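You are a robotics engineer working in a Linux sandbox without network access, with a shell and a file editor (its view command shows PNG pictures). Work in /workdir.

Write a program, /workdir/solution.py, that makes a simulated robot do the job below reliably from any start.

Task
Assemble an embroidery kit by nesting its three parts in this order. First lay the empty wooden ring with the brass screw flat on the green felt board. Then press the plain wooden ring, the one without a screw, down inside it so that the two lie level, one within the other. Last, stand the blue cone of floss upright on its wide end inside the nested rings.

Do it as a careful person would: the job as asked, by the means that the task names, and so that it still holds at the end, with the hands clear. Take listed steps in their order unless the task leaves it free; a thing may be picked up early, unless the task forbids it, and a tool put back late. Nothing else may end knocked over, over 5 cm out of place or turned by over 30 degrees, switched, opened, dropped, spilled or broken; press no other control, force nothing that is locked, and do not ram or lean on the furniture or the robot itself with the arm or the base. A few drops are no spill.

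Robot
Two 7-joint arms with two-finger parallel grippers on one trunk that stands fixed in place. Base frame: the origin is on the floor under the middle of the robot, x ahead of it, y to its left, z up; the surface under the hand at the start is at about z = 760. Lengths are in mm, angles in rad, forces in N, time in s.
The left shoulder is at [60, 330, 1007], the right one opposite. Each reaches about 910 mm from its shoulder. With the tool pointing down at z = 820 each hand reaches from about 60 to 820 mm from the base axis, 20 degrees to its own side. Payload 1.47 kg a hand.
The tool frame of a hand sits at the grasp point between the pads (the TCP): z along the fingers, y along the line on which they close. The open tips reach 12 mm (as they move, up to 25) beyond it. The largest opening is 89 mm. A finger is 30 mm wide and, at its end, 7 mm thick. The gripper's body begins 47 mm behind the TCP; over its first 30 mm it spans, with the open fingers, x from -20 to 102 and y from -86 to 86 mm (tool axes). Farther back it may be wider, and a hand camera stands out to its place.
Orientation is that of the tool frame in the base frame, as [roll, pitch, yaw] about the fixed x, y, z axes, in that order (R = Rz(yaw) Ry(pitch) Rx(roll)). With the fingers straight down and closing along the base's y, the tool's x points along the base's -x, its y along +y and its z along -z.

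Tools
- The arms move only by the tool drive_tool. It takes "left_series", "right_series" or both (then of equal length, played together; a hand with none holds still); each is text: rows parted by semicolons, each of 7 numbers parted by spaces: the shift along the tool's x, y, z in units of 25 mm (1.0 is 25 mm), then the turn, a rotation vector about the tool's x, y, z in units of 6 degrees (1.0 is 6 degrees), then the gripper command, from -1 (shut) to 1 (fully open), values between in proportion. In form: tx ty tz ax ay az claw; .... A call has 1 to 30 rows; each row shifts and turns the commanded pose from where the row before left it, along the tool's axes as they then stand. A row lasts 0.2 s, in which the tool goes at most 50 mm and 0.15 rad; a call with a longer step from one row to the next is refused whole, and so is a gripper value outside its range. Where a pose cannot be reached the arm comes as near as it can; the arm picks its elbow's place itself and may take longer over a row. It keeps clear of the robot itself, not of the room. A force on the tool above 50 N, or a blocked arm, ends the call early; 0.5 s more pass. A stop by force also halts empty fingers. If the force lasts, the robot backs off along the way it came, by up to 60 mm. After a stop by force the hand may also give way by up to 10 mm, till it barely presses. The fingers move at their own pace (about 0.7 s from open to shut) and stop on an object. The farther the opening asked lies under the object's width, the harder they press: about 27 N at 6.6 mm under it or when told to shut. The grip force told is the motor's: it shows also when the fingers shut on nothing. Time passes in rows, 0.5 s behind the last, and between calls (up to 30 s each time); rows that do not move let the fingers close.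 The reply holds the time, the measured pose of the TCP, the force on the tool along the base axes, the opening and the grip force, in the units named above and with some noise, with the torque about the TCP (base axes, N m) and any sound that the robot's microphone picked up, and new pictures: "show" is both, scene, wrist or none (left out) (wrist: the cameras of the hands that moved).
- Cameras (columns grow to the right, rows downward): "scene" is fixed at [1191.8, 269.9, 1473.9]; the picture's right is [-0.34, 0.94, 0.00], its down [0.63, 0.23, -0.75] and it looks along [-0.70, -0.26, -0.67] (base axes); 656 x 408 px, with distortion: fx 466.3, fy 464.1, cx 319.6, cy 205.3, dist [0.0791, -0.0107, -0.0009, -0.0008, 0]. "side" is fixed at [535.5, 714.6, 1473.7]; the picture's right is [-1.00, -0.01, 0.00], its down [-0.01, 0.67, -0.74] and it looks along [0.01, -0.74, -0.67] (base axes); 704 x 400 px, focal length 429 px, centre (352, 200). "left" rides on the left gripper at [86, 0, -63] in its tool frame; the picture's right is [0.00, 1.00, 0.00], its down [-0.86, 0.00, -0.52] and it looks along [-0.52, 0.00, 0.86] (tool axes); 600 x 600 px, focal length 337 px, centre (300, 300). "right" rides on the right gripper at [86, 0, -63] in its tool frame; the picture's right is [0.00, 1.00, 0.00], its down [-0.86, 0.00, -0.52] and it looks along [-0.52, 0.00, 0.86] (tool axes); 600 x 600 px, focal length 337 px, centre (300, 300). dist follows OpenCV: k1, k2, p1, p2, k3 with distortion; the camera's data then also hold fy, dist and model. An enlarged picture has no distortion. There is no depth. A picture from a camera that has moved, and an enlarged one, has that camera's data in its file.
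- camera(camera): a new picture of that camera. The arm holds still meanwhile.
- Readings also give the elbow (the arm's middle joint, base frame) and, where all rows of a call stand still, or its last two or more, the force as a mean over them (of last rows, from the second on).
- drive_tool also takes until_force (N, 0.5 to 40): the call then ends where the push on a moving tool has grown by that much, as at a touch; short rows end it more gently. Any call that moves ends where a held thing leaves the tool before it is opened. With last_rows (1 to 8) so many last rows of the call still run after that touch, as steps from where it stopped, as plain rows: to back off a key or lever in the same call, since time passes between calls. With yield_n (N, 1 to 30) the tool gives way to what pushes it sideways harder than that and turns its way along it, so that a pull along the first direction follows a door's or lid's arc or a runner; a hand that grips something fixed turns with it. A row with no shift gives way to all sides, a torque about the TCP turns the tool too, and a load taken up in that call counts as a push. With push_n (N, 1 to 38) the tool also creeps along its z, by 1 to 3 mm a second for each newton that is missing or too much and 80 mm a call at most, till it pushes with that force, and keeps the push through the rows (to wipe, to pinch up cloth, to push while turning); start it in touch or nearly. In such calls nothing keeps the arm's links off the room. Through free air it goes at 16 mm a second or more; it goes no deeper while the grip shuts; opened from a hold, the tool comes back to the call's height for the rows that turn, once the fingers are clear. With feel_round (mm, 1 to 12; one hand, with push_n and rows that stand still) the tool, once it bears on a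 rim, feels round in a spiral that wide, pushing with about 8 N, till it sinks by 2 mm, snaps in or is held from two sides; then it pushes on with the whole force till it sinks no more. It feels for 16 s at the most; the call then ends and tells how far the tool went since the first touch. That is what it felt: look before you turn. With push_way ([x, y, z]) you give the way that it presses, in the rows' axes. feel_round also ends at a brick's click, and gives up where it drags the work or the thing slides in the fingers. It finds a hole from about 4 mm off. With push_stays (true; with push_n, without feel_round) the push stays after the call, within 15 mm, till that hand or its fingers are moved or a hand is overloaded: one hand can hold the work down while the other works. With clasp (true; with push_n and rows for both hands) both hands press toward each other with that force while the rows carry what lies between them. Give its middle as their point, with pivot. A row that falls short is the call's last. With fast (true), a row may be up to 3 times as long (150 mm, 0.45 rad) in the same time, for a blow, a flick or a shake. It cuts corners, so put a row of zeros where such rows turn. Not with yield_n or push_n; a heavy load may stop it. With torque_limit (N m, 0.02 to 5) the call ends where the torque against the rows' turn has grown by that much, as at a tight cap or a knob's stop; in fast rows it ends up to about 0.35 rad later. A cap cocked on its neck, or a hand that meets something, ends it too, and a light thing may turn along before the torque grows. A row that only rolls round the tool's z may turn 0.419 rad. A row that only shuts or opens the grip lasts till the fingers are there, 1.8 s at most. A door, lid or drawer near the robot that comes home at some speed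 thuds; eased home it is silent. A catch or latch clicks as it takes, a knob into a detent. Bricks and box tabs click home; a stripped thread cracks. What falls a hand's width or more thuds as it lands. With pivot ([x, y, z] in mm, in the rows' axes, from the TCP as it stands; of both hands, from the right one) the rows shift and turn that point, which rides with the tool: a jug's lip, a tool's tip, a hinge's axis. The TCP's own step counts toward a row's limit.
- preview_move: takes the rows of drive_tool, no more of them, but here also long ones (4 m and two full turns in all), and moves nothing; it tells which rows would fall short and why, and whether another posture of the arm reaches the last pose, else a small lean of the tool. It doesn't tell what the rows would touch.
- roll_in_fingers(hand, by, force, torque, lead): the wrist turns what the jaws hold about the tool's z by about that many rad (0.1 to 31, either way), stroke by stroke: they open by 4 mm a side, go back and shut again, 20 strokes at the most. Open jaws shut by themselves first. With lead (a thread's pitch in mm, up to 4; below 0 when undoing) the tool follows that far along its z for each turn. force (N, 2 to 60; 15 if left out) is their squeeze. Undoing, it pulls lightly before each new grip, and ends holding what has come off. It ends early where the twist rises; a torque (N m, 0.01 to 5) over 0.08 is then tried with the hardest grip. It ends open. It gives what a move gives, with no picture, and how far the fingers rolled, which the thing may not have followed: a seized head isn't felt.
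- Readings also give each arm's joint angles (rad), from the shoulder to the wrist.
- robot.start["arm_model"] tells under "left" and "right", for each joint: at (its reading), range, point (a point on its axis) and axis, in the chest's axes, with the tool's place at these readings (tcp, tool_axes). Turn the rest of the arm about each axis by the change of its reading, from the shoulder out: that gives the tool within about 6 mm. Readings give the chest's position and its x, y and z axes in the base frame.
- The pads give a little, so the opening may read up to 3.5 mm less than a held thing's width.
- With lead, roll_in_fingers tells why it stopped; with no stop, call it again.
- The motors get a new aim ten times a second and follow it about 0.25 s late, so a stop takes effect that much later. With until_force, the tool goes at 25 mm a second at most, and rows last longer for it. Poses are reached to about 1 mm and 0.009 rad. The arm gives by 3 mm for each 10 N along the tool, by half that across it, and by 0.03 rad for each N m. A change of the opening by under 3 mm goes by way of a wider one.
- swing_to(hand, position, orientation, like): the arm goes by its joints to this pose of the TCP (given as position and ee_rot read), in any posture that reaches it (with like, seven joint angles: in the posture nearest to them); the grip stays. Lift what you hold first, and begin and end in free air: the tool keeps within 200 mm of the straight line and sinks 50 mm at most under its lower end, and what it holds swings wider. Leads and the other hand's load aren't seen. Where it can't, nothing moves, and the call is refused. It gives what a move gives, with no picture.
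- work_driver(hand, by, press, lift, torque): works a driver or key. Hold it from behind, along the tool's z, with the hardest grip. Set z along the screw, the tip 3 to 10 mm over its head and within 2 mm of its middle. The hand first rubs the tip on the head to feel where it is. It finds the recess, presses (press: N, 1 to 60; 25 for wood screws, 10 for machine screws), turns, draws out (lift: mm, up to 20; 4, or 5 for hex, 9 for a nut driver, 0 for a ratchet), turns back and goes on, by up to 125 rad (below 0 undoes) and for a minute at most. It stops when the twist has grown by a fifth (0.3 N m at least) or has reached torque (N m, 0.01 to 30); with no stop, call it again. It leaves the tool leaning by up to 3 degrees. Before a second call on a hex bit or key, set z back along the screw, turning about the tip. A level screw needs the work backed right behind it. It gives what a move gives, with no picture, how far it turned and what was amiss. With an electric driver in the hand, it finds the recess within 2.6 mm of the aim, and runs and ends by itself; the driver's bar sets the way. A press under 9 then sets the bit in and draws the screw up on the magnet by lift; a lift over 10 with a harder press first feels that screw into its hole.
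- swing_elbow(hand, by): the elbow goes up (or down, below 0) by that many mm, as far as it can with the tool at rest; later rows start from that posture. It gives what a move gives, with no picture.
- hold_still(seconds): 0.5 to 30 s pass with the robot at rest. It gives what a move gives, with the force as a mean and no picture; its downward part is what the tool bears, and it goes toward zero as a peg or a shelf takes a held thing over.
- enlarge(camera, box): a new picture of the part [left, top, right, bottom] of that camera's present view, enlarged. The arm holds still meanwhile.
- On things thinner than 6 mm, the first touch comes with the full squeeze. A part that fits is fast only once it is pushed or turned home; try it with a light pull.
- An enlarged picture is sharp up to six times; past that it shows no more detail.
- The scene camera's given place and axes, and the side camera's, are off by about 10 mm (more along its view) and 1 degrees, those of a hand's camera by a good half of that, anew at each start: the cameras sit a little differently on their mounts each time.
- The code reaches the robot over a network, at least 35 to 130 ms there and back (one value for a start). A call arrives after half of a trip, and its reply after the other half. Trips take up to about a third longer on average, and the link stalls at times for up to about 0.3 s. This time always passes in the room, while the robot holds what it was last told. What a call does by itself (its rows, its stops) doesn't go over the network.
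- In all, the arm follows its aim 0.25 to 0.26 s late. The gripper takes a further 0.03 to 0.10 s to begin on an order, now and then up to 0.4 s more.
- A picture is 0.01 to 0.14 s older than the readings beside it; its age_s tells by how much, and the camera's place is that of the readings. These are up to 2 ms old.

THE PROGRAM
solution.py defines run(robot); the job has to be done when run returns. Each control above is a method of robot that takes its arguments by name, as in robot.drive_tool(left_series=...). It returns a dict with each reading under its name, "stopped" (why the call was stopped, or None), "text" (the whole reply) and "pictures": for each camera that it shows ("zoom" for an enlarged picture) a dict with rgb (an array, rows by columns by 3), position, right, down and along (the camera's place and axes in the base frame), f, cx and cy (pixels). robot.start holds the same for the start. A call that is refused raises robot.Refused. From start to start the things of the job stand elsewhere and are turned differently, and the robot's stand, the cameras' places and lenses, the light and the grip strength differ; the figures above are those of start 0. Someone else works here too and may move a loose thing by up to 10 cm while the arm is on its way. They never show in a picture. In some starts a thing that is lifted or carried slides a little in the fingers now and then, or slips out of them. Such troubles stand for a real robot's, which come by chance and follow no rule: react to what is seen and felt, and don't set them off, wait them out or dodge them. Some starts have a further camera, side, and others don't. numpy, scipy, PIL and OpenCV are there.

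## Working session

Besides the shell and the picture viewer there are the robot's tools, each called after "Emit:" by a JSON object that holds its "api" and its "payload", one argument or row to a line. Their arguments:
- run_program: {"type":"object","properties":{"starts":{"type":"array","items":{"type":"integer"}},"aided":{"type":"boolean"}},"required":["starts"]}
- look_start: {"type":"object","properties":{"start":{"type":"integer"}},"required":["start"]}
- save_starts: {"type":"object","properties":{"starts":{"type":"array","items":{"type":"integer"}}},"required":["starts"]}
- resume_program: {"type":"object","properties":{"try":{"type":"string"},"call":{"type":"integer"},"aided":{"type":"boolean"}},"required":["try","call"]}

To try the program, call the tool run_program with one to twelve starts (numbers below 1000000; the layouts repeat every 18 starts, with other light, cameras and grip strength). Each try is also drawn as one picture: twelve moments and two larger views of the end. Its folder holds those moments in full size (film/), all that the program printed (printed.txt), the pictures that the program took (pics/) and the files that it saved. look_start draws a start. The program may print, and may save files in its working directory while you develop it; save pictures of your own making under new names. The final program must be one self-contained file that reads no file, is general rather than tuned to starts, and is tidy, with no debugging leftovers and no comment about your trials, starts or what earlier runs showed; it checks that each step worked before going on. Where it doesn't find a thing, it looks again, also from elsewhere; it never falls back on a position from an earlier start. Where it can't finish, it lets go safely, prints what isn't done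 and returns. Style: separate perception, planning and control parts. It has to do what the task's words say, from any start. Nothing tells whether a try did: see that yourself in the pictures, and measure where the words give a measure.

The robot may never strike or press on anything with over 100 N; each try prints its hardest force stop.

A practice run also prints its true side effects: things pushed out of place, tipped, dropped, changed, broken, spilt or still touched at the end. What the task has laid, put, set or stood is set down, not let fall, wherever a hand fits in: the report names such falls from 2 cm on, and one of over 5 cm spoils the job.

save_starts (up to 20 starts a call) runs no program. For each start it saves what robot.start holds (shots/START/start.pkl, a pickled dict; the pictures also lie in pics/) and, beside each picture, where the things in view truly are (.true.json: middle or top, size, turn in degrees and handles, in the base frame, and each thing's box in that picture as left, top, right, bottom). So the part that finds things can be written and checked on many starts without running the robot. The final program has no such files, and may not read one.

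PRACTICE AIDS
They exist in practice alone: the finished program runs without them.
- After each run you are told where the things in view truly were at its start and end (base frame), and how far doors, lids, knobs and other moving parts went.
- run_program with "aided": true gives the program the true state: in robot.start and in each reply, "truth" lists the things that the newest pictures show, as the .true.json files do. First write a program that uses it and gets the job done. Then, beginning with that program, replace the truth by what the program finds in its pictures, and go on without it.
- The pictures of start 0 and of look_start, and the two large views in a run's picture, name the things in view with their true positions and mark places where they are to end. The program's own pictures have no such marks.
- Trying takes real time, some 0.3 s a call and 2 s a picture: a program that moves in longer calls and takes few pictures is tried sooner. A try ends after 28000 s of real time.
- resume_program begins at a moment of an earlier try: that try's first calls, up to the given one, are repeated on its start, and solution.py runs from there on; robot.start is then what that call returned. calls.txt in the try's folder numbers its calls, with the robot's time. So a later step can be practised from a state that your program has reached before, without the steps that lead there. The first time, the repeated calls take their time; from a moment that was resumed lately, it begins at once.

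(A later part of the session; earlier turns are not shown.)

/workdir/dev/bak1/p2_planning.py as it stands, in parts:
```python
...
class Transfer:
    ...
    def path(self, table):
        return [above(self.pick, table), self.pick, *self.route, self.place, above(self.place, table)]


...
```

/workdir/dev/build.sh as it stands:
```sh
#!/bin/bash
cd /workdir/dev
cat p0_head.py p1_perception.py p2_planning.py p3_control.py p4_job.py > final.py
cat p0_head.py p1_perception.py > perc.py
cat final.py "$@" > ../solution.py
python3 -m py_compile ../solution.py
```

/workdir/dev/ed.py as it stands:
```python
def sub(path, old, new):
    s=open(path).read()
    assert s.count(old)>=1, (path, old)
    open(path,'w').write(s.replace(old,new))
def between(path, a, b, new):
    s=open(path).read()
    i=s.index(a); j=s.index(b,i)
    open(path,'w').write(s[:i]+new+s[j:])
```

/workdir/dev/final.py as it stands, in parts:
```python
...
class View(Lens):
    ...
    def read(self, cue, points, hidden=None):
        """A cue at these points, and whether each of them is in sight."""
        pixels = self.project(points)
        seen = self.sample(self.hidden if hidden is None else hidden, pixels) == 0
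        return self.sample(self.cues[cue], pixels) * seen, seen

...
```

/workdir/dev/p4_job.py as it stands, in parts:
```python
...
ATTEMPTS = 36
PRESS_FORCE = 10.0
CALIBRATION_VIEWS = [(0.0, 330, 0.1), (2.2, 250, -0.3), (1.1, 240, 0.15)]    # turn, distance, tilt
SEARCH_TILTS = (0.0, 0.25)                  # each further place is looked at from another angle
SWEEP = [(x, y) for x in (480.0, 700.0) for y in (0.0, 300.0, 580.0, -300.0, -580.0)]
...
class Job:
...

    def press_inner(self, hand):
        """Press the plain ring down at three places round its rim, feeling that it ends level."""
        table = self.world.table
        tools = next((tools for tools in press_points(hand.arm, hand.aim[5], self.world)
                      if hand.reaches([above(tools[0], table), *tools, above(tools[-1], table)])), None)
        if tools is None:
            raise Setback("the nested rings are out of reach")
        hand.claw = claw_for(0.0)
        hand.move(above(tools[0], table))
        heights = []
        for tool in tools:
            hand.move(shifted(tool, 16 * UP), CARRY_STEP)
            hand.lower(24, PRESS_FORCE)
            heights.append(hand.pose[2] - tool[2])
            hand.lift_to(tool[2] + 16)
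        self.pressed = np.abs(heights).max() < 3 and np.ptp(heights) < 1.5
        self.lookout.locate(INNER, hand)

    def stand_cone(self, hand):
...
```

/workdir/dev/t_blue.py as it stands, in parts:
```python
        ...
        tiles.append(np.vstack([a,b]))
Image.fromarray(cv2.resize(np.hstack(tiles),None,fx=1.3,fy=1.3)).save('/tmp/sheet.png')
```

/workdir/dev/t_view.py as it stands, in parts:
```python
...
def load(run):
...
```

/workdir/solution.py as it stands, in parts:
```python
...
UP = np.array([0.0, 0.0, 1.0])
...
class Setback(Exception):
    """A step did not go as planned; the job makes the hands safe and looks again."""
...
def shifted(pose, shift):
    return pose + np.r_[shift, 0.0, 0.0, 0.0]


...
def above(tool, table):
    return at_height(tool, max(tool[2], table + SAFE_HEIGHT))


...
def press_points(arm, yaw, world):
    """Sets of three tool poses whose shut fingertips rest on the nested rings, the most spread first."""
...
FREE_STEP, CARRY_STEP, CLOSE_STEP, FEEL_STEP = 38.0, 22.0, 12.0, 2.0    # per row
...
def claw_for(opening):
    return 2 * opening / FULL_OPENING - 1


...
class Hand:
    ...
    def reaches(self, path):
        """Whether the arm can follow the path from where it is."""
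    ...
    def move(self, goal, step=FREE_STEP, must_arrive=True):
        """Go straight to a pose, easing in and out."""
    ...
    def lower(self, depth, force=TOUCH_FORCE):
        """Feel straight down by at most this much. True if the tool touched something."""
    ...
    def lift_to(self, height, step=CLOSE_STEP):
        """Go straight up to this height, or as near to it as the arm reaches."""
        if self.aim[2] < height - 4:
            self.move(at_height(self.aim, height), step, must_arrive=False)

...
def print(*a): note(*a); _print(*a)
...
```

```bash
cd /workdir/dev; ./build.sh; cmp final.py ../solution.py && wc -l ../solution.py; awk 'length>115{print FILENAME": "FNR": "length}' p0_head.py p1_perception.py p2_planning.py p3_control.py p4_job.py; python3 -m pyflakes ../solution.py 2>&1 | head; python3 - <<'E'
import ast,re,collections
src=open('/workdir/solution.py').read(); t=ast.parse(src)
names=collections.Counter(re.findall(r'[A-Za-z_]\w*',src))
for n in ast.walk(t):
    if isinstance(n,(ast.FunctionDef,ast.ClassDef)) and names[n.name]<2: print('unused def',n.name)
    if isinstance(n,ast.Assign):
        for x in n.targets:
            for y in ast.walk(x):
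                nm=getattr(y,'id',None) or getattr(y,'attr',None)
                if nm and names[nm]<2: print('unused',nm)
    if isinstance(n,ast.FunctionDef):
        used=collections.Counter(x.id for x in ast.walk(n) if isinstance(x,ast.Name) and isinstance(x.ctx,ast.Load))
        for a in n.args.args:
            if a.arg!='self' and not used[a.arg]: print('unused arg',n.name,a.arg)
        for x in ast.walk(n):
            if isinstance(x,ast.Name) and isinstance(x.ctx,ast.Store) and x.id!='_' and not used[x.id]: print('unused local',n.name,x.id)
E
grep -nE "open\(|truth|pickle|trial|start [0-9]" ../solution.py; grep -n "#" ../solution.py | grep -v "====" | cut -c1-140
```

```text
1552 ../solution.py
python3.13: No module named pyflakes
583:        axes, trials = axes_of(guess), []
590:            trials.append((wood.sum() / max(seen.sum(), 50), pose))
591:        again = fit_edges(view, ring, max(trials, key=lambda trial: trial[0])[1], LOOSE,
20:# Geometry and the parts of the kit
140:    edge_height = 5.8                       # the felt drops a little towards the edge
164:    floss = ((8.5, 23.3), (84.0, 15.8))     # height and radius of the winding's two ends
165:    taper = 0.2                             # width that the fingers feel it lose per unit of height
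200:    screw: float = None                     # bearing of the screw from its ring's middle
201:    misses: list = field(default_factory=list)      # tool poses at which a grip failed
247:# Perception
250:MAP_CORNER = np.array([240.0, -780.0])      # the part of the table that is searched
253:NEARBY = 190.0                              # farther from the camera's aim, things are not measured
255:# How far a fit may move each entry of a ring's pose, and of the cone's.
332:        red, blue, lit = self.hues(1.3)     # the floss is finely striped
395:    matched: int                            # outline points that lie on an edge
419:    # The edge lies where the colour is halfway between that of the shape and its background.
722:# Planning
725:SAFE_HEIGHT = 140.0                         # of the TCP over the table: clear of all that stands there
726:CARRY_HEIGHT = 36.0                         # of a carried thing's underside over the table
727:WRIST_CLEARANCE = 95.0                      # of the wrist's middle over the table
729:GRIP_DEPTH = {OUTER: 7.5, BOTH: 7.5, INNER: 4.5}    # the plain ring's lower half must be free to enter
732:CONE_PAUSES = (160.0, 100.0)                # from the rings' middle: before the board, before their rim
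733:ELBOW_ROOM = 70.0                           # bare table that is wanted round the middle of a set-down cone
735:# Balls (x, y, z, radius in tool axes) that enclose a hand with nearly shut fingers.
752:        # The last joint limits the tool's yaw, counted from the way the arm points.
758:        self.sight = (camera.axes[2] - 0.16 * camera.axes[1]) @ axes_of(tool)   # just over the fingers
812:    pick: np.ndarray                        # the tool's pose as it grips
813:    lifted: np.ndarray                      # the same, clear of the ground
814:    route: list                             # the thing's stops in the air
815:    path: list                              # all the poses that the tool has to reach
1009:# Control
1012:FREE_STEP, CARRY_STEP, CLOSE_STEP, FEEL_STEP = 38.0, 22.0, 12.0, 2.0    # per row
1015:EMPTY_GAP = 2.0                             # fingers that shut this far hold nothing
1048:        self.load = None                    # the thing in the fingers
1057:        # Rows count from the commanded pose, which the reading shows only roughly.
1157:# The job
1162:CALIBRATION_VIEWS = [(0.0, 330, 0.1), (2.2, 250, -0.3), (1.1, 240, 0.15)]    # turn, distance, tilt
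1163:SEARCH_TILTS = (0.0, 0.25)                  # each further place is looked at from another angle
1283:        if hand.load is CONE:               # it has room to spare, so the rings need only be there
1300:        self.way_back = []                  # the stops that the load has passed, the last first
1457:        if self.rings_are_concentric():     # no finger fits between them, so they go back together
1471:        # Drawing it towards the fingers leaves all the play for the far side to drop in.
1488:        return hand.pose[2] - tip_reach(hand.opening) < rim + 2     # a finger has come down on the rim
1515:        for landmark in (BOARD, CONE):      # the rings have to pass the cone by
```

```bash
cd /workdir/dev; sed -i 's/axes, trials = axes_of(guess), \[\]/axes, swung = axes_of(guess), []/; s/trials.append/swung.append/; s/max(trials, key=lambda trial: trial\[0\])/max(swung, key=lambda option: option[0])/' p1_perception.py; ./build.sh; grep -n "swung" ../solution.py; md5sum ../solution.py
```

```text
580:    """The pose of a ring in the fingers, allowing for its having slid or swung there, or None."""
583:        axes, swung = axes_of(guess), []
590:            swung.append((wood.sum() / max(seen.sum(), 50), pose))
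591:        again = fit_edges(view, ring, max(swung, key=lambda option: option[0])[1], LOOSE,
664:    """The pose of the cone in the fingers: the guess, unless it is clearly seen to have slid or swung."""
8d2c0f0ffeda6dd703b5884e87b37684  ../solution.py
```

Emit:
{"api": "run_program", "payload": {
  "starts": [108,109,110,111,112,113,114,115,116]
}}

```text
start 108: the program ran to its end; ended at 267 s after 138 calls; force stops 0; side effects: none; picture: runs/019_start108/film.png
truly, at the start (base frame, mm): outer hoop ring middle [548.0, 253.0, 765.0], turned -90.0 degrees; felt bead board middle [566.0, 9.0, 764.0], turned 16.0 degrees; inner hoop ring middle [503.0, -310.0, 765.0], turned -10.0 degrees; outer ring top [543.0, 288.0, 760.0], turned -90.0 degrees; floss cone middle [775.0, 360.0, 808.0], turned 7.0 degrees; outer ring half middle [543.0, 331.0, 765.0], turned to 0.0 degrees (shut 0.0, open 3.0); outer ring screw middle [618.0, 281.0, 765.0], turned to 0.0 degrees (shut 0.0, open 2880.0); practice hoop middle [790.0, -248.0, 765.0], turned -70.0 degrees
truly, at the end (base frame, mm): outer hoop ring middle [570.0, -26.0, 773.0], turned -94.0 degrees; felt bead board middle [566.0, 9.0, 764.0], turned 16.0 degrees; inner hoop ring middle [567.0, 9.0, 773.0], turned -14.0 degrees; outer ring top [567.0, 9.0, 768.0], turned -94.0 degrees; floss cone middle [568.0, 10.0, 816.0], turned -2.0 degrees
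truly, parts that move: outer ring half turns from 0 (shut) to 3 (open) degrees: 0 at the start, 0 to 0 on the way, 0 at the end; outer ring screw turns from 0 (shut) to 2880 (open) degrees: 0 at the start, 0 to 0 on the way, 0 at the end; hoop thumb screw turns from -360 (shut) to 360 (open) degrees: -0 at the start, -0 to -0 on the way, -0 at the end; winder chuck turns from 0 (shut) to 360 (open) degrees: 0 at the start, 0 to 0 on the way, 0 at the end; winder crank turns from 0 (shut) to 360 (open) degrees: 0 at the start, 0 to 0 on the way, 0 at the end
Setback: the blue cone has left the fingers
The kit is assembled.

start 109: the program ran to its end; ended at 403 s after 221 calls; force stops 0; side effects: none; picture: runs/019_start109/film.png
truly, at the start (base frame, mm): outer hoop ring middle [538.0, 441.0, 765.0], turned 51.0 degrees; felt bead board middle [464.0, -28.0, 764.0], turned -20.0 degrees; inner hoop ring middle [448.0, -283.0, 765.0], turned 31.0 degrees; outer ring top [520.0, 411.0, 760.0], turned 51.0 degrees; floss cone middle [726.0, 358.0, 808.0], turned -149.0 degrees; outer ring screw middle [466.0, 463.0, 765.0], turned to 0.0 degrees (shut 0.0, open 2880.0); outer ring half middle [493.0, 377.0, 765.0], turned to 0.0 degrees (shut 0.0, open 3.0); linen cloth middle [786.0, 184.0, 764.0]; tiger embroidery hoop middle [814.0, 151.0, 767.0], turned -90.0 degrees; practice hoop middle [740.0, -248.0, 765.0], turned -70.0 degrees
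truly, at the end (base frame, mm): outer hoop ring middle [479.0, 4.0, 773.0], turned 58.0 degrees; felt bead board middle [464.0, -28.0, 764.0], turned -20.0 degrees; inner hoop ring middle [464.0, -28.0, 773.0], turned 31.0 degrees; outer ring top [465.0, -28.0, 768.0], turned 58.0 degrees; floss cone middle [466.0, -30.0, 816.0], turned -146.0 degrees; winder crank middle [684.0, -630.0, 823.0], turned to 0.0 degrees (shut 0.0, open 360.0)
truly, parts that move: outer ring screw turns from 0 (shut) to 2880 (open) degrees: 0 at the start, 0 to 0 on the way, 0 at the end; outer ring half turns from 0 (shut) to 3 (open) degrees: 0 at the start, 0 to 0 on the way, 0 at the end; winder crank turns from 0 (shut) to 360 (open) degrees: 0 at the start, 0 to 0 on the way, 0 at the end; practice hoop screw turns from -360 (shut) to 0 (open) degrees: 0 at the start, 0 to 0 on the way, 0 at the end; hoop thumb screw turns from -360 (shut) to 360 (open) degrees: -0 at the start, -0 to -0 on the way, -0 at the end; winder chuck turns from 0 (shut) to 360 (open) degrees: 0 at the start, 0 to 0 on the way, 0 at the end
Setback: the ring with the screw has left the fingers
Setback: the ring with the screw has left the fingers
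Setback: the ring with the screw has left the fingers
Setback: the plain ring has left the fingers
The kit is assembled.

start 110: the program ran to its end; ended at 235 s after 119 calls; force stops 0; side effects: none; picture: runs/019_start110/film.png
truly, at the start (base frame, mm): outer hoop ring middle [425.0, 249.0, 765.0], turned -95.0 degrees; felt bead board middle [425.0, 13.0, 764.0], turned 151.0 degrees; inner hoop ring middle [447.0, -338.0, 765.0], turned -23.0 degrees; outer ring top [423.0, 284.0, 760.0], turned -95.0 degrees; floss cone middle [610.0, 376.0, 808.0], turned 92.0 degrees; outer ring half middle [426.0, 327.0, 765.0], turned to 0.0 degrees (shut 0.0, open 3.0); outer ring screw middle [497.0, 271.0, 765.0], turned to 0.0 degrees (shut 0.0, open 2880.0); practice hoop middle [690.0, -248.0, 765.0], turned -70.0 degrees; practice hoop screw middle [767.0, -227.0, 765.0], turned to 0.0 degrees (shut -360.0, open 0.0); tiger embroidery hoop middle [764.0, 151.0, 767.0], turned -90.0 degrees; parked thread middle [739.0, 187.0, 773.0]; linen cloth middle [736.0, 184.0, 764.0]; parked thread middle [743.0, 195.0, 773.0]; parked thread middle [745.0, 198.0, 773.0]; thread offcut middle [875.0, 63.0, 761.0]; hoop thumb screw middle [821.0, 175.0, 769.0], turned to -0.0 degrees (shut -360.0, open 360.0)
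truly, at the end (base frame, mm): outer hoop ring middle [425.0, -22.0, 773.0], turned -95.0 degrees; felt bead board middle [425.0, 13.0, 764.0], turned 151.0 degrees; inner hoop ring middle [423.0, 14.0, 773.0], turned -24.0 degrees; outer ring top [423.0, 14.0, 768.0], turned -95.0 degrees; floss cone middle [421.0, 15.0, 816.0], turned 94.0 degrees; winder chuck middle [665.0, -530.0, 806.0], turned to 0.0 degrees (shut 0.0, open 360.0); floss cone middle [665.0, -420.0, 824.0], turned -90.0 degrees
truly, parts that move: outer ring half turns from 0 (shut) to 3 (open) degrees: 0 at the start, 0 to 0 on the way, 0 at the end; outer ring screw turns from 0 (shut) to 2880 (open) degrees: 0 at the start, 0 to 0 on the way, 0 at the end; practice hoop screw turns from -360 (shut) to 0 (open) degrees: 0 at the start, 0 to 0 on the way, 0 at the end; hoop thumb screw turns from -360 (shut) to 360 (open) degrees: -0 at the start, -0 to -0 on the way, -0 at the end; winder chuck turns from 0 (shut) to 360 (open) degrees: 0 at the start, 0 to 0 on the way, 0 at the end; winder crank turns from 0 (shut) to 360 (open) degrees: 0 at the start, 0 to 0 on the way, 0 at the end
The kit is assembled.

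start 111: the program ran to its end; ended at 412 s after 228 calls; force stops 0; side effects: none; picture: runs/019_start111/film.png
truly, at the start (base frame, mm): outer hoop ring middle [435.0, 75.0, 765.0], turned 162.0 degrees; felt bead board middle [447.0, -216.0, 764.0], turned -5.0 degrees; inner hoop ring middle [497.0, -490.0, 765.0], turned -121.0 degrees; outer ring top [470.0, 69.0, 760.0], turned 162.0 degrees; floss cone middle [663.0, 313.0, 808.0], turned 6.0 degrees; outer ring half middle [511.0, 56.0, 765.0], turned to 0.0 degrees (shut 0.0, open 3.0); outer ring screw middle [440.0, 0.0, 765.0], turned to 0.0 degrees (shut 0.0, open 2880.0); linen cloth middle [786.0, 84.0, 764.0]; tiger embroidery hoop middle [814.0, 51.0, 767.0], turned -90.0 degrees; butter floss skein middle [842.0, 204.0, 766.0], turned -90.0 degrees; hoop thumb screw middle [871.0, 75.0, 769.0], turned to -0.0 degrees (shut -360.0, open 360.0); floss skein middle [920.0, 72.0, 768.0], turned -90.0 degrees; short floss hank middle [908.0, 113.0, 765.0], turned -90.0 degrees; flame floss skein middle [906.0, 59.0, 768.0], turned -90.0 degrees; floss skein middle [938.0, 159.0, 768.0], turned -90.0 degrees; rust floss skein middle [926.0, 191.0, 764.0], turned -90.0 degrees
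truly, at the end (base frame, mm): outer hoop ring middle [413.0, -208.0, 773.0], turned 157.0 degrees; felt bead board middle [447.0, -216.0, 764.0], turned -5.0 degrees; inner hoop ring middle [447.0, -217.0, 773.0], turned -126.0 degrees; outer ring top [447.0, -218.0, 768.0], turned 157.0 degrees; floss cone middle [445.0, -220.0, 816.0], turned 10.0 degrees; outer ring screw middle [411.0, -284.0, 773.0], turned to 0.0 degrees (shut 0.0, open 2880.0); outer ring half middle [487.0, -234.0, 773.0], turned to 0.0 degrees (shut 0.0, open 3.0)
truly, parts that move: outer ring half turns from 0 (shut) to 3 (open) degrees: 0 at the start, 0 to 0 on the way, 0 at the end; outer ring screw turns from 0 (shut) to 2880 (open) degrees: 0 at the start, 0 to 0 on the way, 0 at the end; hoop thumb screw turns from -360 (shut) to 360 (open) degrees: -0 at the start, -0 to -0 on the way, -0 at the end; practice hoop screw turns from -360 (shut) to 0 (open) degrees: 0 at the start, 0 to 0 on the way, 0 at the end; winder chuck turns from 0 (shut) to 360 (open) degrees: 0 at the start, 0 to 0 on the way, 0 at the end; winder crank turns from 0 (shut) to 360 (open) degrees: 0 at the start, 0 to 0 on the way, 0 at the end
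Setback: the plain ring has left the fingers
Setback: the plain ring does not go in
The kit is assembled.

start 112: the program ran to its end; ended at 286 s after 146 calls; force stops 0; side effects: none; picture: runs/019_start112/film.png
truly, at the start (base frame, mm): outer hoop ring middle [531.0, 279.0, 765.0], turned 50.0 degrees; felt bead board middle [480.0, -46.0, 764.0], turned 44.0 degrees; inner hoop ring middle [474.0, -358.0, 765.0], turned -29.0 degrees; outer ring top [512.0, 249.0, 760.0], turned 50.0 degrees; floss cone middle [700.0, 445.0, 808.0], turned 102.0 degrees; outer ring screw middle [459.0, 302.0, 765.0], turned to 0.0 degrees (shut 0.0, open 2880.0); outer ring half middle [485.0, 215.0, 765.0], turned to 0.0 degrees (shut 0.0, open 3.0); practice hoop middle [740.0, -248.0, 765.0], turned -70.0 degrees; practice hoop screw middle [817.0, -227.0, 765.0], turned to 0.0 degrees (shut -360.0, open 0.0)
truly, at the end (base frame, mm): outer hoop ring middle [496.0, -8.0, 773.0], turned 52.0 degrees; felt bead board middle [480.0, -46.0, 764.0], turned 44.0 degrees; inner hoop ring middle [477.0, -38.0, 773.0], turned -36.0 degrees; outer ring top [478.0, -38.0, 768.0], turned 52.0 degrees; floss cone middle [477.0, -36.0, 816.0], turned 101.0 degrees; winder crank middle [684.0, -630.0, 823.0], turned to 0.0 degrees (shut 0.0, open 360.0)
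truly, parts that move: outer ring screw turns from 0 (shut) to 2880 (open) degrees: 0 at the start, 0 to 0 on the way, 0 at the end; outer ring half turns from 0 (shut) to 3 (open) degrees: 0 at the start, 0 to 0 on the way, 0 at the end; practice hoop screw turns from -360 (shut) to 0 (open) degrees: 0 at the start, 0 to 0 on the way, 0 at the end; winder crank turns from 0 (shut) to 360 (open) degrees: 0 at the start, 0 to 0 on the way, 0 at the end; hoop thumb screw turns from -360 (shut) to 360 (open) degrees: -0 at the start, -0 to -0 on the way, -0 at the end; winder chuck turns from 0 (shut) to 360 (open) degrees: 0 at the start, 0 to 0 on the way, 0 at the end
Setback: the ring with the screw has left the fingers
Setback: the left hand did not arrive: stopped in row 1 (left hand): the held thing left the tool; the commanded pose is now the measured one
Setback: the plain ring has left the fingers
The kit is assembled.

start 113: the program ran to its end; ended at 244 s after 121 calls; force stops 0; side effects: none; picture: runs/019_start113/film.png
truly, at the start (base frame, mm): outer hoop ring middle [430.0, 170.0, 765.0], turned -22.0 degrees; felt bead board middle [570.0, -20.0, 764.0], turned -90.0 degrees; inner hoop ring middle [403.0, -379.0, 765.0], turned -128.0 degrees; outer ring top [396.0, 179.0, 760.0], turned -22.0 degrees; floss cone middle [684.0, 371.0, 808.0], turned 25.0 degrees; outer ring screw middle [430.0, 246.0, 765.0], turned to 0.0 degrees (shut 0.0, open 2880.0); outer ring half middle [356.0, 195.0, 765.0], turned to 0.0 degrees (shut 0.0, open 3.0); linen cloth middle [736.0, 184.0, 764.0]; practice hoop middle [690.0, -248.0, 765.0], turned -70.0 degrees; tiger embroidery hoop middle [764.0, 151.0, 767.0], turned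 -90.0 degrees; butter floss skein middle [792.0, 304.0, 766.0], turned -90.0 degrees; floss cone middle [665.0, -420.0, 824.0], turned -90.0 degrees; practice hoop screw middle [767.0, -227.0, 765.0], turned to 0.0 degrees (shut -360.0, open 0.0); hoop thumb screw middle [821.0, 175.0, 769.0], turned to -0.0 degrees (shut -360.0, open 360.0)
truly, at the end (base frame, mm): outer hoop ring middle [604.0, -29.0, 773.0], turned -24.0 degrees; felt bead board middle [570.0, -20.0, 764.0], turned -90.0 degrees; inner hoop ring middle [571.0, -19.0, 773.0], turned -123.0 degrees; outer ring top [570.0, -19.0, 768.0], turned -24.0 degrees; floss cone middle [571.0, -17.0, 816.0], turned 26.0 degrees; winder crank middle [634.0, -630.0, 823.0], turned to 0.0 degrees (shut 0.0, open 360.0); winder chuck middle [665.0, -530.0, 806.0], turned to 0.0 degrees (shut 0.0, open 360.0); floss cone middle [665.0, -420.0, 824.0], turned -90.0 degrees
truly, parts that move: outer ring screw turns from 0 (shut) to 2880 (open) degrees: 0 at the start, 0 to 0 on the way, 0 at the end; outer ring half turns from 0 (shut) to 3 (open) degrees: 0 at the start, 0 to 0 on the way, 0 at the end; practice hoop screw turns from -360 (shut) to 0 (open) degrees: 0 at the start, 0 to 0 on the way, 0 at the end; hoop thumb screw turns from -360 (shut) to 360 (open) degrees: -0 at the start, -0 to -0 on the way, -0 at the end; winder crank turns from 0 (shut) to 360 (open) degrees: 0 at the start, 0 to 0 on the way, 0 at the end; winder chuck turns from 0 (shut) to 360 (open) degrees: 0 at the start, 0 to 0 on the way, 0 at the end
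The kit is assembled.

start 114: the program ran to its end; ended at 258 s after 135 calls; force stops 0; side effects: none; picture: runs/019_start114/film.png
truly, at the start (base frame, mm): outer hoop ring middle [625.0, 296.0, 765.0], turned 159.0 degrees; felt bead board middle [555.0, 32.0, 764.0], turned 89.0 degrees; inner hoop ring middle [483.0, -380.0, 765.0], turned -87.0 degrees; outer ring top [659.0, 288.0, 760.0], turned 159.0 degrees; floss cone middle [764.0, 331.0, 808.0], turned 169.0 degrees; outer ring screw middle [626.0, 220.0, 765.0], turned to 0.0 degrees (shut 0.0, open 2880.0); outer ring half middle [700.0, 272.0, 765.0], turned to 0.0 degrees (shut 0.0, open 3.0)
truly, at the end (base frame, mm): outer hoop ring middle [517.0, 120.0, 773.0], turned 161.0 degrees; felt bead board middle [553.0, 113.0, 764.0], turned 87.0 degrees; inner hoop ring middle [552.0, 114.0, 773.0], turned -84.0 degrees; outer ring top [552.0, 114.0, 768.0], turned 161.0 degrees; floss cone middle [553.0, 112.0, 816.0], turned 160.0 degrees
truly, parts that move: outer ring screw turns from 0 (shut) to 2880 (open) degrees: 0 at the start, 0 to 0 on the way, 0 at the end; outer ring half turns from 0 (shut) to 3 (open) degrees: 0 at the start, 0 to 0 on the way, 0 at the end; hoop thumb screw turns from -360 (shut) to 360 (open) degrees: -0 at the start, -0 to -0 on the way, -0 at the end; winder chuck turns from 0 (shut) to 360 (open) degrees: 0 at the start, 0 to 0 on the way, 0 at the end; winder crank turns from 0 (shut) to 360 (open) degrees: 0 at the start, 0 to 0 on the way, 0 at the end
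The kit is assembled.

start 115: the program ran to its end; ended at 237 s after 120 calls; force stops 0; side effects: none; picture: runs/019_start115/film.png
truly, at the start (base frame, mm): outer hoop ring middle [502.0, 228.0, 765.0], turned 28.0 degrees; felt bead board middle [529.0, -43.0, 764.0], turned 171.0 degrees; inner hoop ring middle [546.0, -300.0, 765.0], turned 86.0 degrees; outer ring top [474.0, 207.0, 760.0], turned 28.0 degrees; floss cone middle [727.0, 271.0, 808.0], turned 114.0 degrees; outer ring half middle [436.0, 186.0, 765.0], turned to 0.0 degrees (shut 0.0, open 3.0); outer ring screw middle [444.0, 276.0, 765.0], turned to 0.0 degrees (shut 0.0, open 2880.0)
truly, at the end (base frame, mm): outer hoop ring middle [558.0, -22.0, 773.0], turned 30.0 degrees; felt bead board middle [529.0, -43.0, 764.0], turned 171.0 degrees; inner hoop ring middle [530.0, -44.0, 773.0], turned 89.0 degrees; outer ring top [530.0, -44.0, 768.0], turned 30.0 degrees; floss cone middle [530.0, -43.0, 816.0], turned 110.0 degrees
truly, parts that move: outer ring half turns from 0 (shut) to 3 (open) degrees: 0 at the start, 0 to 0 on the way, 0 at the end; outer ring screw turns from 0 (shut) to 2880 (open) degrees: 0 at the start, 0 to 0 on the way, 0 at the end; hoop thumb screw turns from -360 (shut) to 360 (open) degrees: -0 at the start, -0 to -0 on the way, -0 at the end; winder chuck turns from 0 (shut) to 360 (open) degrees: 0 at the start, 0 to 0 on the way, 0 at the end; winder crank turns from 0 (shut) to 360 (open) degrees: 0 at the start, 0 to 0 on the way, 0 at the end
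The kit is assembled.

start 116: the program ran to its end; ended at 275 s after 139 calls; force stops 0; side effects: none; picture: runs/019_start116/film.png
truly, at the start (base frame, mm): outer hoop ring middle [447.0, 260.0, 765.0], turned -142.0 degrees; felt bead board middle [708.0, -92.0, 764.0], turned 94.0 degrees; inner hoop ring middle [456.0, -334.0, 765.0], turned -113.0 degrees; outer ring top [472.0, 285.0, 760.0], turned -142.0 degrees; floss cone middle [665.0, 233.0, 808.0], turned 94.0 degrees; outer ring screw middle [512.0, 221.0, 765.0], turned to 0.0 degrees (shut 0.0, open 2880.0); outer ring half middle [506.0, 311.0, 765.0], turned to 0.0 degrees (shut 0.0, open 3.0); practice hoop middle [740.0, -298.0, 765.0], turned -70.0 degrees
truly, at the end (base frame, mm): outer hoop ring middle [683.0, -116.0, 773.0], turned -144.0 degrees; felt bead board middle [708.0, -92.0, 764.0], turned 94.0 degrees; inner hoop ring middle [708.0, -92.0, 773.0], turned -113.0 degrees; outer ring top [708.0, -91.0, 768.0], turned -144.0 degrees; floss cone middle [708.0, -91.0, 816.0], turned 79.0 degrees; winder crank middle [684.0, -680.0, 823.0], turned to 0.0 degrees (shut 0.0, open 360.0)
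truly, parts that move: outer ring screw turns from 0 (shut) to 2880 (open) degrees: 0 at the start, 0 to 0 on the way, 0 at the end; outer ring half turns from 0 (shut) to 3 (open) degrees: 0 at the start, 0 to 0 on the way, 0 at the end; winder crank turns from 0 (shut) to 360 (open) degrees: 0 at the start, 0 to 0 on the way, 0 at the end; practice hoop screw turns from -360 (shut) to 0 (open) degrees: 0 at the start, 0 to 0 on the way, 0 at the end; hoop thumb screw turns from -360 (shut) to 360 (open) degrees: -0 at the start, -0 to -0 on the way, -0 at the end; winder chuck turns from 0 (shut) to 360 (open) degrees: 0 at the start, 0 to 0 on the way, 0 at the end
Setback: the right hand cannot reach that low
The kit is assembled.
```

View /workdir/runs/019_start111/film.png

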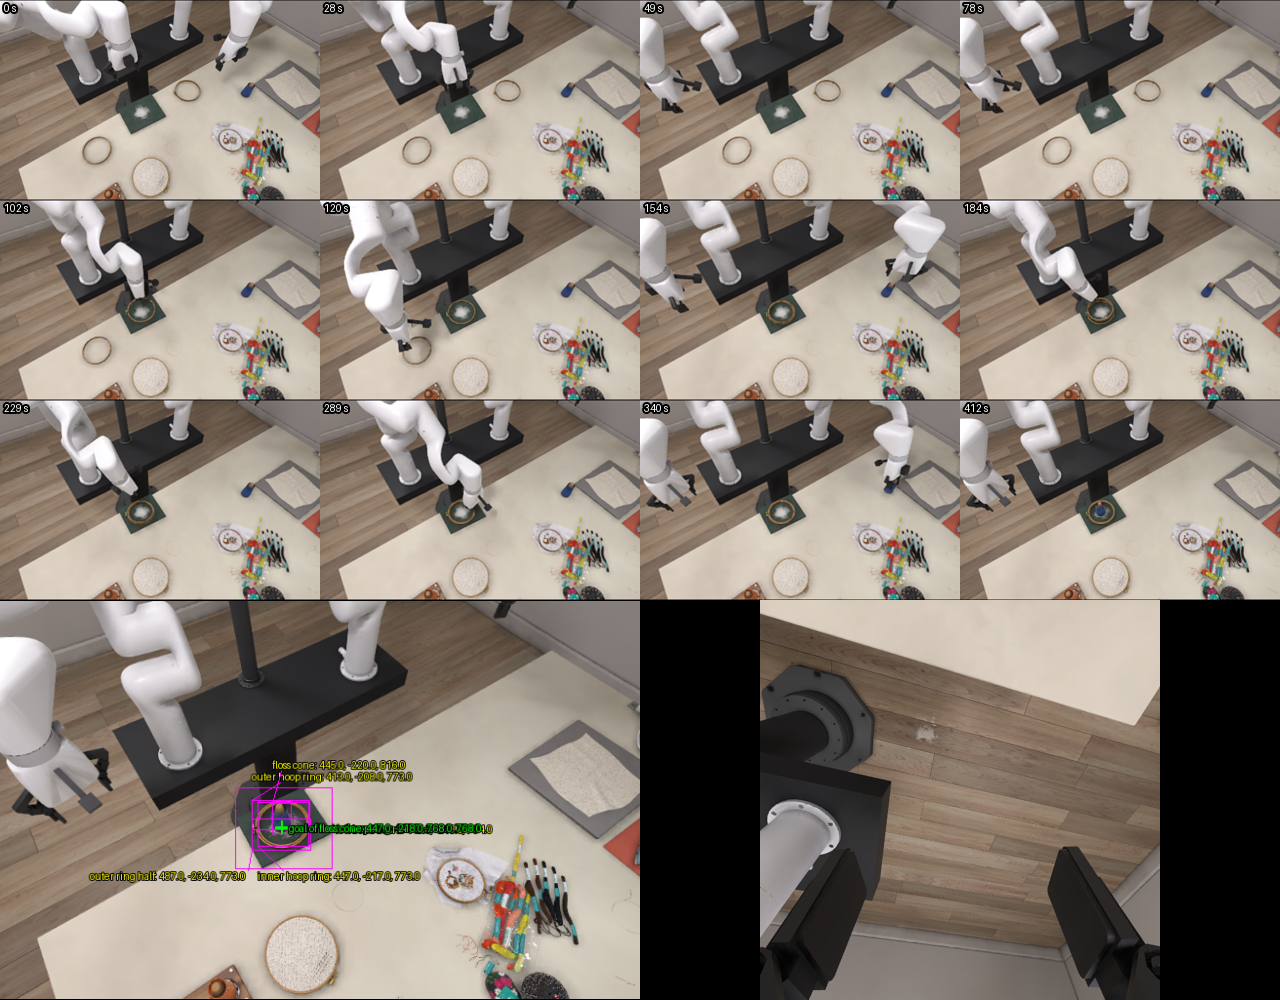

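```bash
cd /workdir/runs; ls 019_start111 019_start111/pics | head -100 | tr '\n' ' '; echo; sed -n '95,100p' 019_start111/calls.txt | cut -c1-250; awk '{printf "%s:%s%s ", $1, substr($4,1,5), ($0~/until_force/?"F":"")}' 019_start111/calls.txt | cut -c400-2400
```

```text
019_start111: calls.txt film film.png pics printed.txt solution.py  019_start111/pics: 000_left.json 000_left.png 000_right.json 000_right.png 000_scene.json 000_scene.png 000_side.json 000_side.png 004_scene.json 004_scene.png 005_side.json 005_side.png 009_right.json 009_right.png 013_right.json 013_right.png 021_right.json 021_right.png 024_right.json 024_right.png 030_left.json 030_left.png 034_left.json 034_left.png 037_left.json 037_left.png 041_left.json 041_left.png 047_right.json 047_right.png 052_right.json 052_right.png 058_right.json 058_right.png 062_right.json 062_right.png 070_right.json 070_right.png 074_right.json 074_right.png 079_right.json 079_right.png 085_right.json 085_right.png 091_right.json 091_right.png 097_right.json 097_right.png 102_left.json 102_left.png 107_right.json 107_right.png 111_right.json 111_right.png 117_right.json 117_right.png 122_right.json 122_right.png 125_right.json 125_right.png 133_right.json 133_right.png 139_right.json 139_right.png 146_right.json 146_right.png 151_right.json 151_right.png 162_right.json 162_right.png 166_left.json 166_left.png 171_right.json 171_right.png 175_right.json 175_right.png 181_right.json 181_right.png 186_right.json 186_right.png 195_right.json 195_right.png 212_right.json 212_right.png 216_left.json 216_left.png 220_left.json 220_left.png 225_left.json 225_left.png 232_left.json 
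95 178.6 s drive_tool
96 179.8 s drive_tool
97 180.9 s drive_tool
98 182.1 s drive_tool
99 182.2 s camera
100 184.3 s drive_tool
drive 47:drive 48:camer 49:drive 50:drive 51:drive 52:drive 53:previ 54:drive 55:camer 56:previ 57:drive 58:camer 59:previ 60:drive 61:drive 62:camer 63:drive 64:drive 65:drive 66:drive 67:camer 68:drive 69:drive 70:drive 71:drive 72:camer 73:drive 74:drive 75:previ 76:drive 77:camer 78:drive 79:previ 80:drive 81:camer 82:drive 83:previ 84:drive 85:camer 86:previ 87:drive 88:drive 89:camer 90:drive 91:drive 92:drive 93:drive 94:camer 95:drive 96:drive 97:drive 98:drive 99:camer 100:drive 101:camer 102:drive 103:drive 104:drive 105:drive 106:drive 107:drive 108:camer 109:drive 110:drive 111:drive 112:drive 113:drive 114:camer 115:drive 116:drive 117:drive 118:drive 119:drive 120:camer 121:drive 122:drive 123:drive 124:camer 125:drive 126:drive 127:drive 128:drive 129:drive 130:drive 131:drive 132:previ 133:drive 134:camer 135:drive 136:previ 137:drive 138:camer 139:drive 140:previ 141:drive 142:camer 143:previ 144:drive 145:drive 146:camer 147:drive 148:drive 149:drive 150:drive 151:camer 152:drive 153:drive 154:drive 155:drive 156:camer 157:drive 158:drive 159:drive 160:drive 161:drive 162:previ 163:drive 164:camer 165:previ 166:drive 167:drive 168:drive 169:drive 170:drive 171:drive 172:drive 173:drive 174:drive 175:drive 176:drive 177:previ 178:drive 179:camer 180:drive 181:previ 182:drive 183:camer 184:previ 185:drive 186:camer 187:drive 188:drive 189:drive 190:drive 191:camer 192:drive 193:drive 194:drive 195:drive 196:drive 197:camer 198:drive 199:drive 200:drive 201:drive 202:drive 203:previ 204:drive 205:camer 206:drive 207:previ 208:drive 209:camer 210:previ 211:drive 212:camer 213:drive 214:drive 215:drive 216:drive 217:camer 218:drive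 219:drive 220:camer 221:drive 222:drive 223:drive 224:drive 225:previ 226:drive 227:camer 228:drive 
```

```bash
cd /workdir; cat > dev/pics.py <<'E'
import sys,glob,json,numpy as np,cv2
from PIL import Image
ims=[]
for k in sys.argv[2:]:
    f=glob.glob(f'/workdir/runs/{sys.argv[1]}/pics/{int(k):03d}_*.png')[0]
    a=np.array(Image.open(f).convert('RGB'))[:600,:600]; im=np.zeros((600,600,3),np.uint8); im[:a.shape[0],:a.shape[1]]=a
    cv2.putText(im,k,(5,25),0,0.8,(255,0,0),2); ims.append(cv2.resize(im,(480,480),interpolation=cv2.INTER_AREA))
    j=json.load(open(f[:-3]+'json')); print(k,np.round(j['position'],1),np.round(j['along'],2),np.round(j['right'],2))
while len(ims)%3 and len(ims)>3: ims.append(np.zeros_like(ims[0]))
Image.fromarray(np.vstack([np.hstack(ims[i:i+3]) for i in range(0,len(ims),3)])).save('/tmp/sheet.png')
E
python3 dev/pics.py 019_start111 111 117 122 125 133 151
```

```text
111 [ 366.4 -149.9  900.7] [ 0.12 -0.5  -0.86] [ 0.97  0.24 -0.  ]
117 [ 366.5 -150.5  890.1] [ 0.12 -0.5  -0.86] [ 0.97  0.24 -0.  ]
122 [ 367.8 -155.9  903.1] [ 0.12 -0.43 -0.89] [0.97 0.24 0.02]
125 [ 362.7 -169.1  918.9] [ 0.13 -0.26 -0.96] [0.97 0.23 0.07]
133 [ 362.2 -168.4  918.9] [ 0.13 -0.26 -0.96] [0.97 0.23 0.07]
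151 [ 365.6 -168.5  903.2] [ 0.11 -0.26 -0.96] [0.97 0.23 0.05]
```

View /tmp/sheet.png

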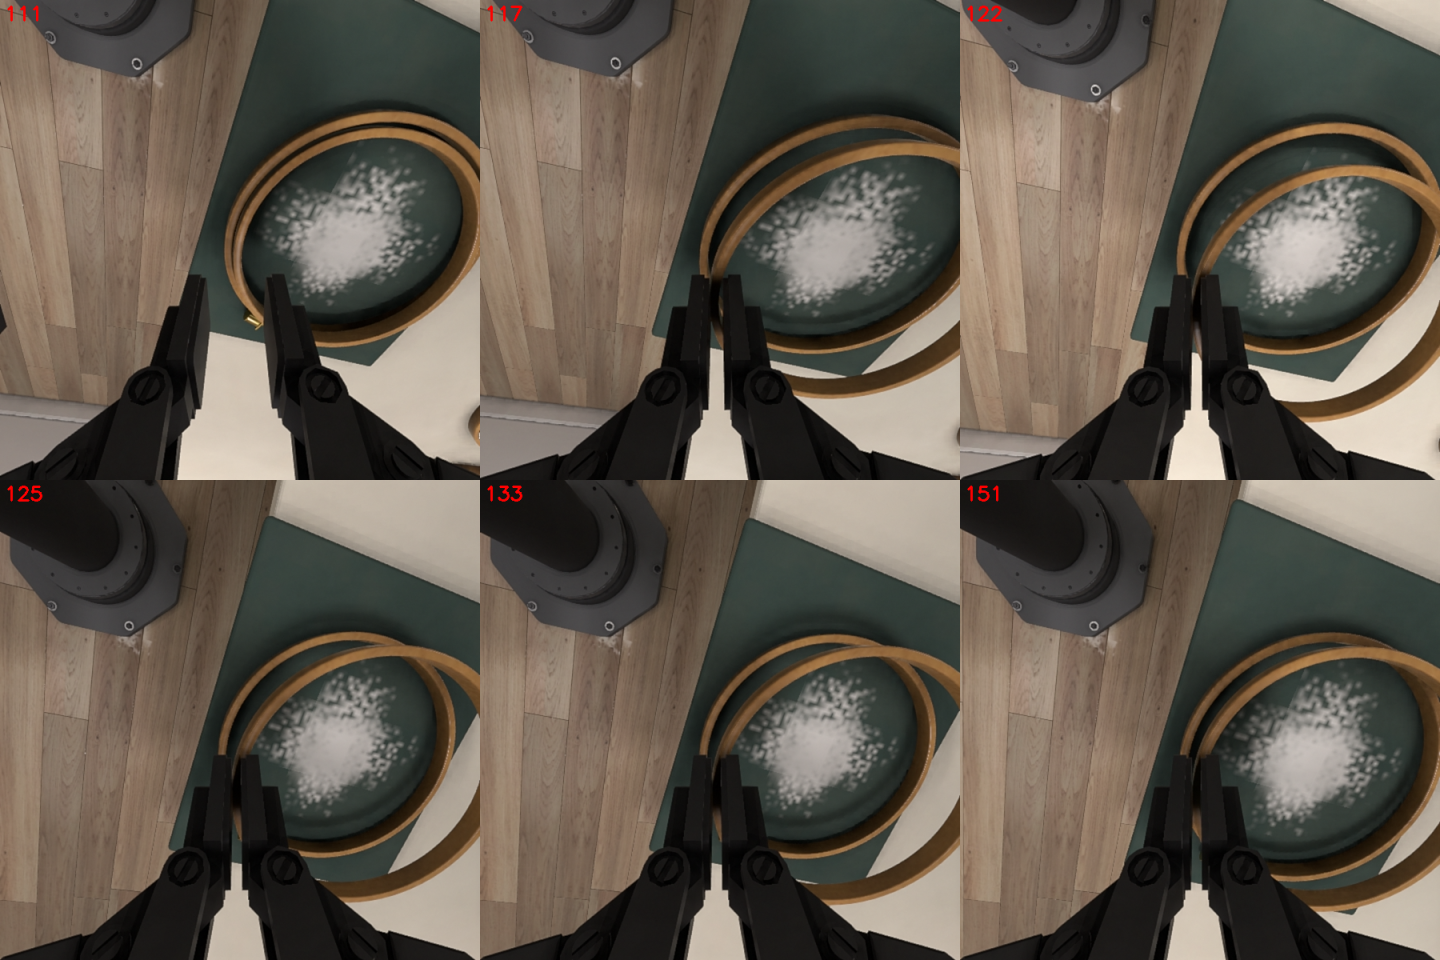

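```bash
cd /workdir/runs; awk '{printf "%s:%s@%d ", $1, substr($4,1,1), $2}' 019_start116/calls.txt; echo; for f in 019_start116/pics/*.json; do python3 -c "
import json,sys; j=json.load(open('$f')); print('$(basename $f .json)', [round(v) for v in j['position']], end='; ')"; done
```

```text
1:d@10 2:d@14 3:c@14 4:c@14 5:p@17 6:d@21 7:c@22 8:p@23 9:d@28 10:c@28 11:d@32 12:d@36 13:d@38 14:p@38 15:d@41 16:c@41 17:p@43 18:d@44 19:c@44 20:d@50 21:p@50 22:d@56 23:c@56 24:p@57 25:d@62 26:c@62 27:p@64 28:d@67 29:c@67 30:p@69 31:d@72 32:c@72 33:d@78 34:p@78 35:d@83 36:c@84 37:p@86 38:d@90 39:d@92 40:c@92 41:d@94 42:d@96 43:d@97 44:d@99 45:c@99 46:d@100 47:d@106 48:c@106 49:d@107 50:d@111 51:d@112 52:d@114 53:p@115 54:d@116 55:c@116 56:p@118 57:d@121 58:c@121 59:p@124 60:d@125 61:d@127 62:c@128 63:d@129 64:d@131 65:d@133 66:d@135 67:c@135 68:d@136 69:d@141 70:d@142 71:d@143 72:c@143 73:d@145 74:d@147 75:d@148 76:d@149 77:d@151 78:p@151 79:d@153 80:c@153 81:p@155 82:p@155 83:d@157 84:d@159 85:d@162 86:d@164 87:d@165 88:p@165 89:d@167 90:c@167 91:d@173 92:p@174 93:d@178 94:c@178 95:d@184 96:p@184 97:d@189 98:c@189 99:p@190 100:p@190 101:d@192 102:d@195 103:d@198 104:d@200 105:d@202 106:d@205 107:d@207 108:d@209 109:d@212 110:d@214 111:d@216 112:p@216 113:d@218 114:c@218 115:d@224 116:p@224 117:d@228 118:c@229 119:p@232 120:d@237 121:c@237 122:d@239 123:d@245 124:d@247 125:d@249 126:c@249 127:d@250 128:d@253 129:d@255 130:d@257 131:c@257 132:d@259 133:d@263 134:d@264 135:d@266 136:p@266 137:d@268 138:c@268 139:d@275 
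000_left [320, 223, 1095]; 000_right [367, -94, 1100]; 000_scene [756, 543, 1584]; 000_side [925, -473, 1584]; 004_scene [756, 543, 1584]; 005_side [925, -473, 1584]; 009_right [621, 18, 1054]; 013_right [726, -101, 1011]; 021_right [737, -75, 1000]; 024_right [744, -96, 1008]; 030_left [528, -162, 1035]; 034_left [697, -60, 1010]; 037_left [662, -118, 998]; 041_left [733, 167, 995]; 047_right [522, 266, 1007]; 052_right [474, 174, 884]; 058_right [472, 176, 888]; 062_right [707, -203, 888]; 070_right [723, -181, 995]; 074_right [511, -406, 995]; 079_right [460, -442, 886]; 085_right [460, -441, 890]; 091_right [711, -199, 899]; 100_right [721, -183, 997]; 111_right [722, -184, 996]; 116_left [724, 155, 994]; 121_right [726, -183, 994]; 140_right [721, -183, 996]; 144_left [724, 154, 992]; 148_left [566, 264, 904]; 154_left [563, 265, 864]; 159_left [617, -33, 866]; 167_left [552, -2, 938]; 
```

View /workdir/runs/019_start116/film.png

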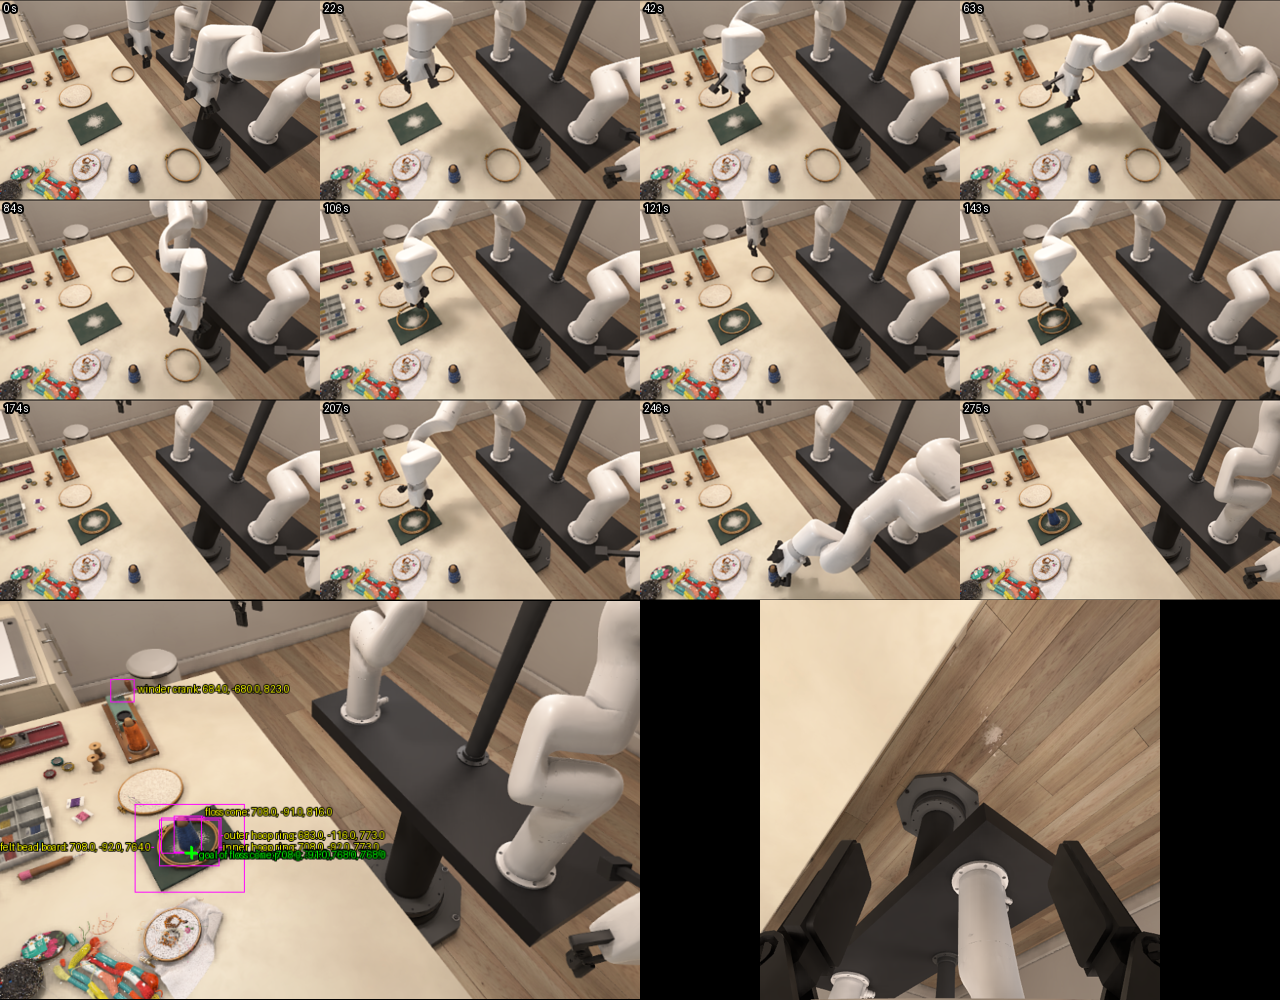

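```bash
cd /workdir/dev; cat > /tmp/e.py <<'E'
import sys; sys.path.insert(0,'/workdir/dev')
from ed import *
between('p4_job.py','    def press_inner(','        self.pressed = np.abs','''    def press_inner(self, hand):
        """Press the plain ring down at three places round its rim, feeling that it ends level."""
        table = self.world.table
        for tools in press_points(hand.arm, hand.aim[5], self.world):
            deepest = [shifted(tool, -PRESS_DEPTH * UP) for tool in tools]
            if hand.reaches([above(tools[0], table), *deepest, above(tools[-1], table)]):
                break
        else:
            raise Setback("the nested rings are out of reach")
        hand.claw = claw_for(0.0)
        hand.move(above(tools[0], table))
        heights = []
        for tool in tools:
            hand.move(shifted(tool, 16 * UP), CARRY_STEP)
            hand.lower(16 + PRESS_DEPTH, PRESS_FORCE)
            heights.append(hand.pose[2] - tool[2])
            hand.lift_to(tool[2] + 16)
''')
sub('p4_job.py','''PRESS_FORCE = 10.0
''','''PRESS_FORCE = 10.0
PRESS_DEPTH = 8.0                           # how far under the rim a press aims
''')
E
python3 /tmp/e.py; ./build.sh; md5sum ../solution.py
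```

```text
ca9061972e3b01539a6a2980bd3d0216  ../solution.py
```

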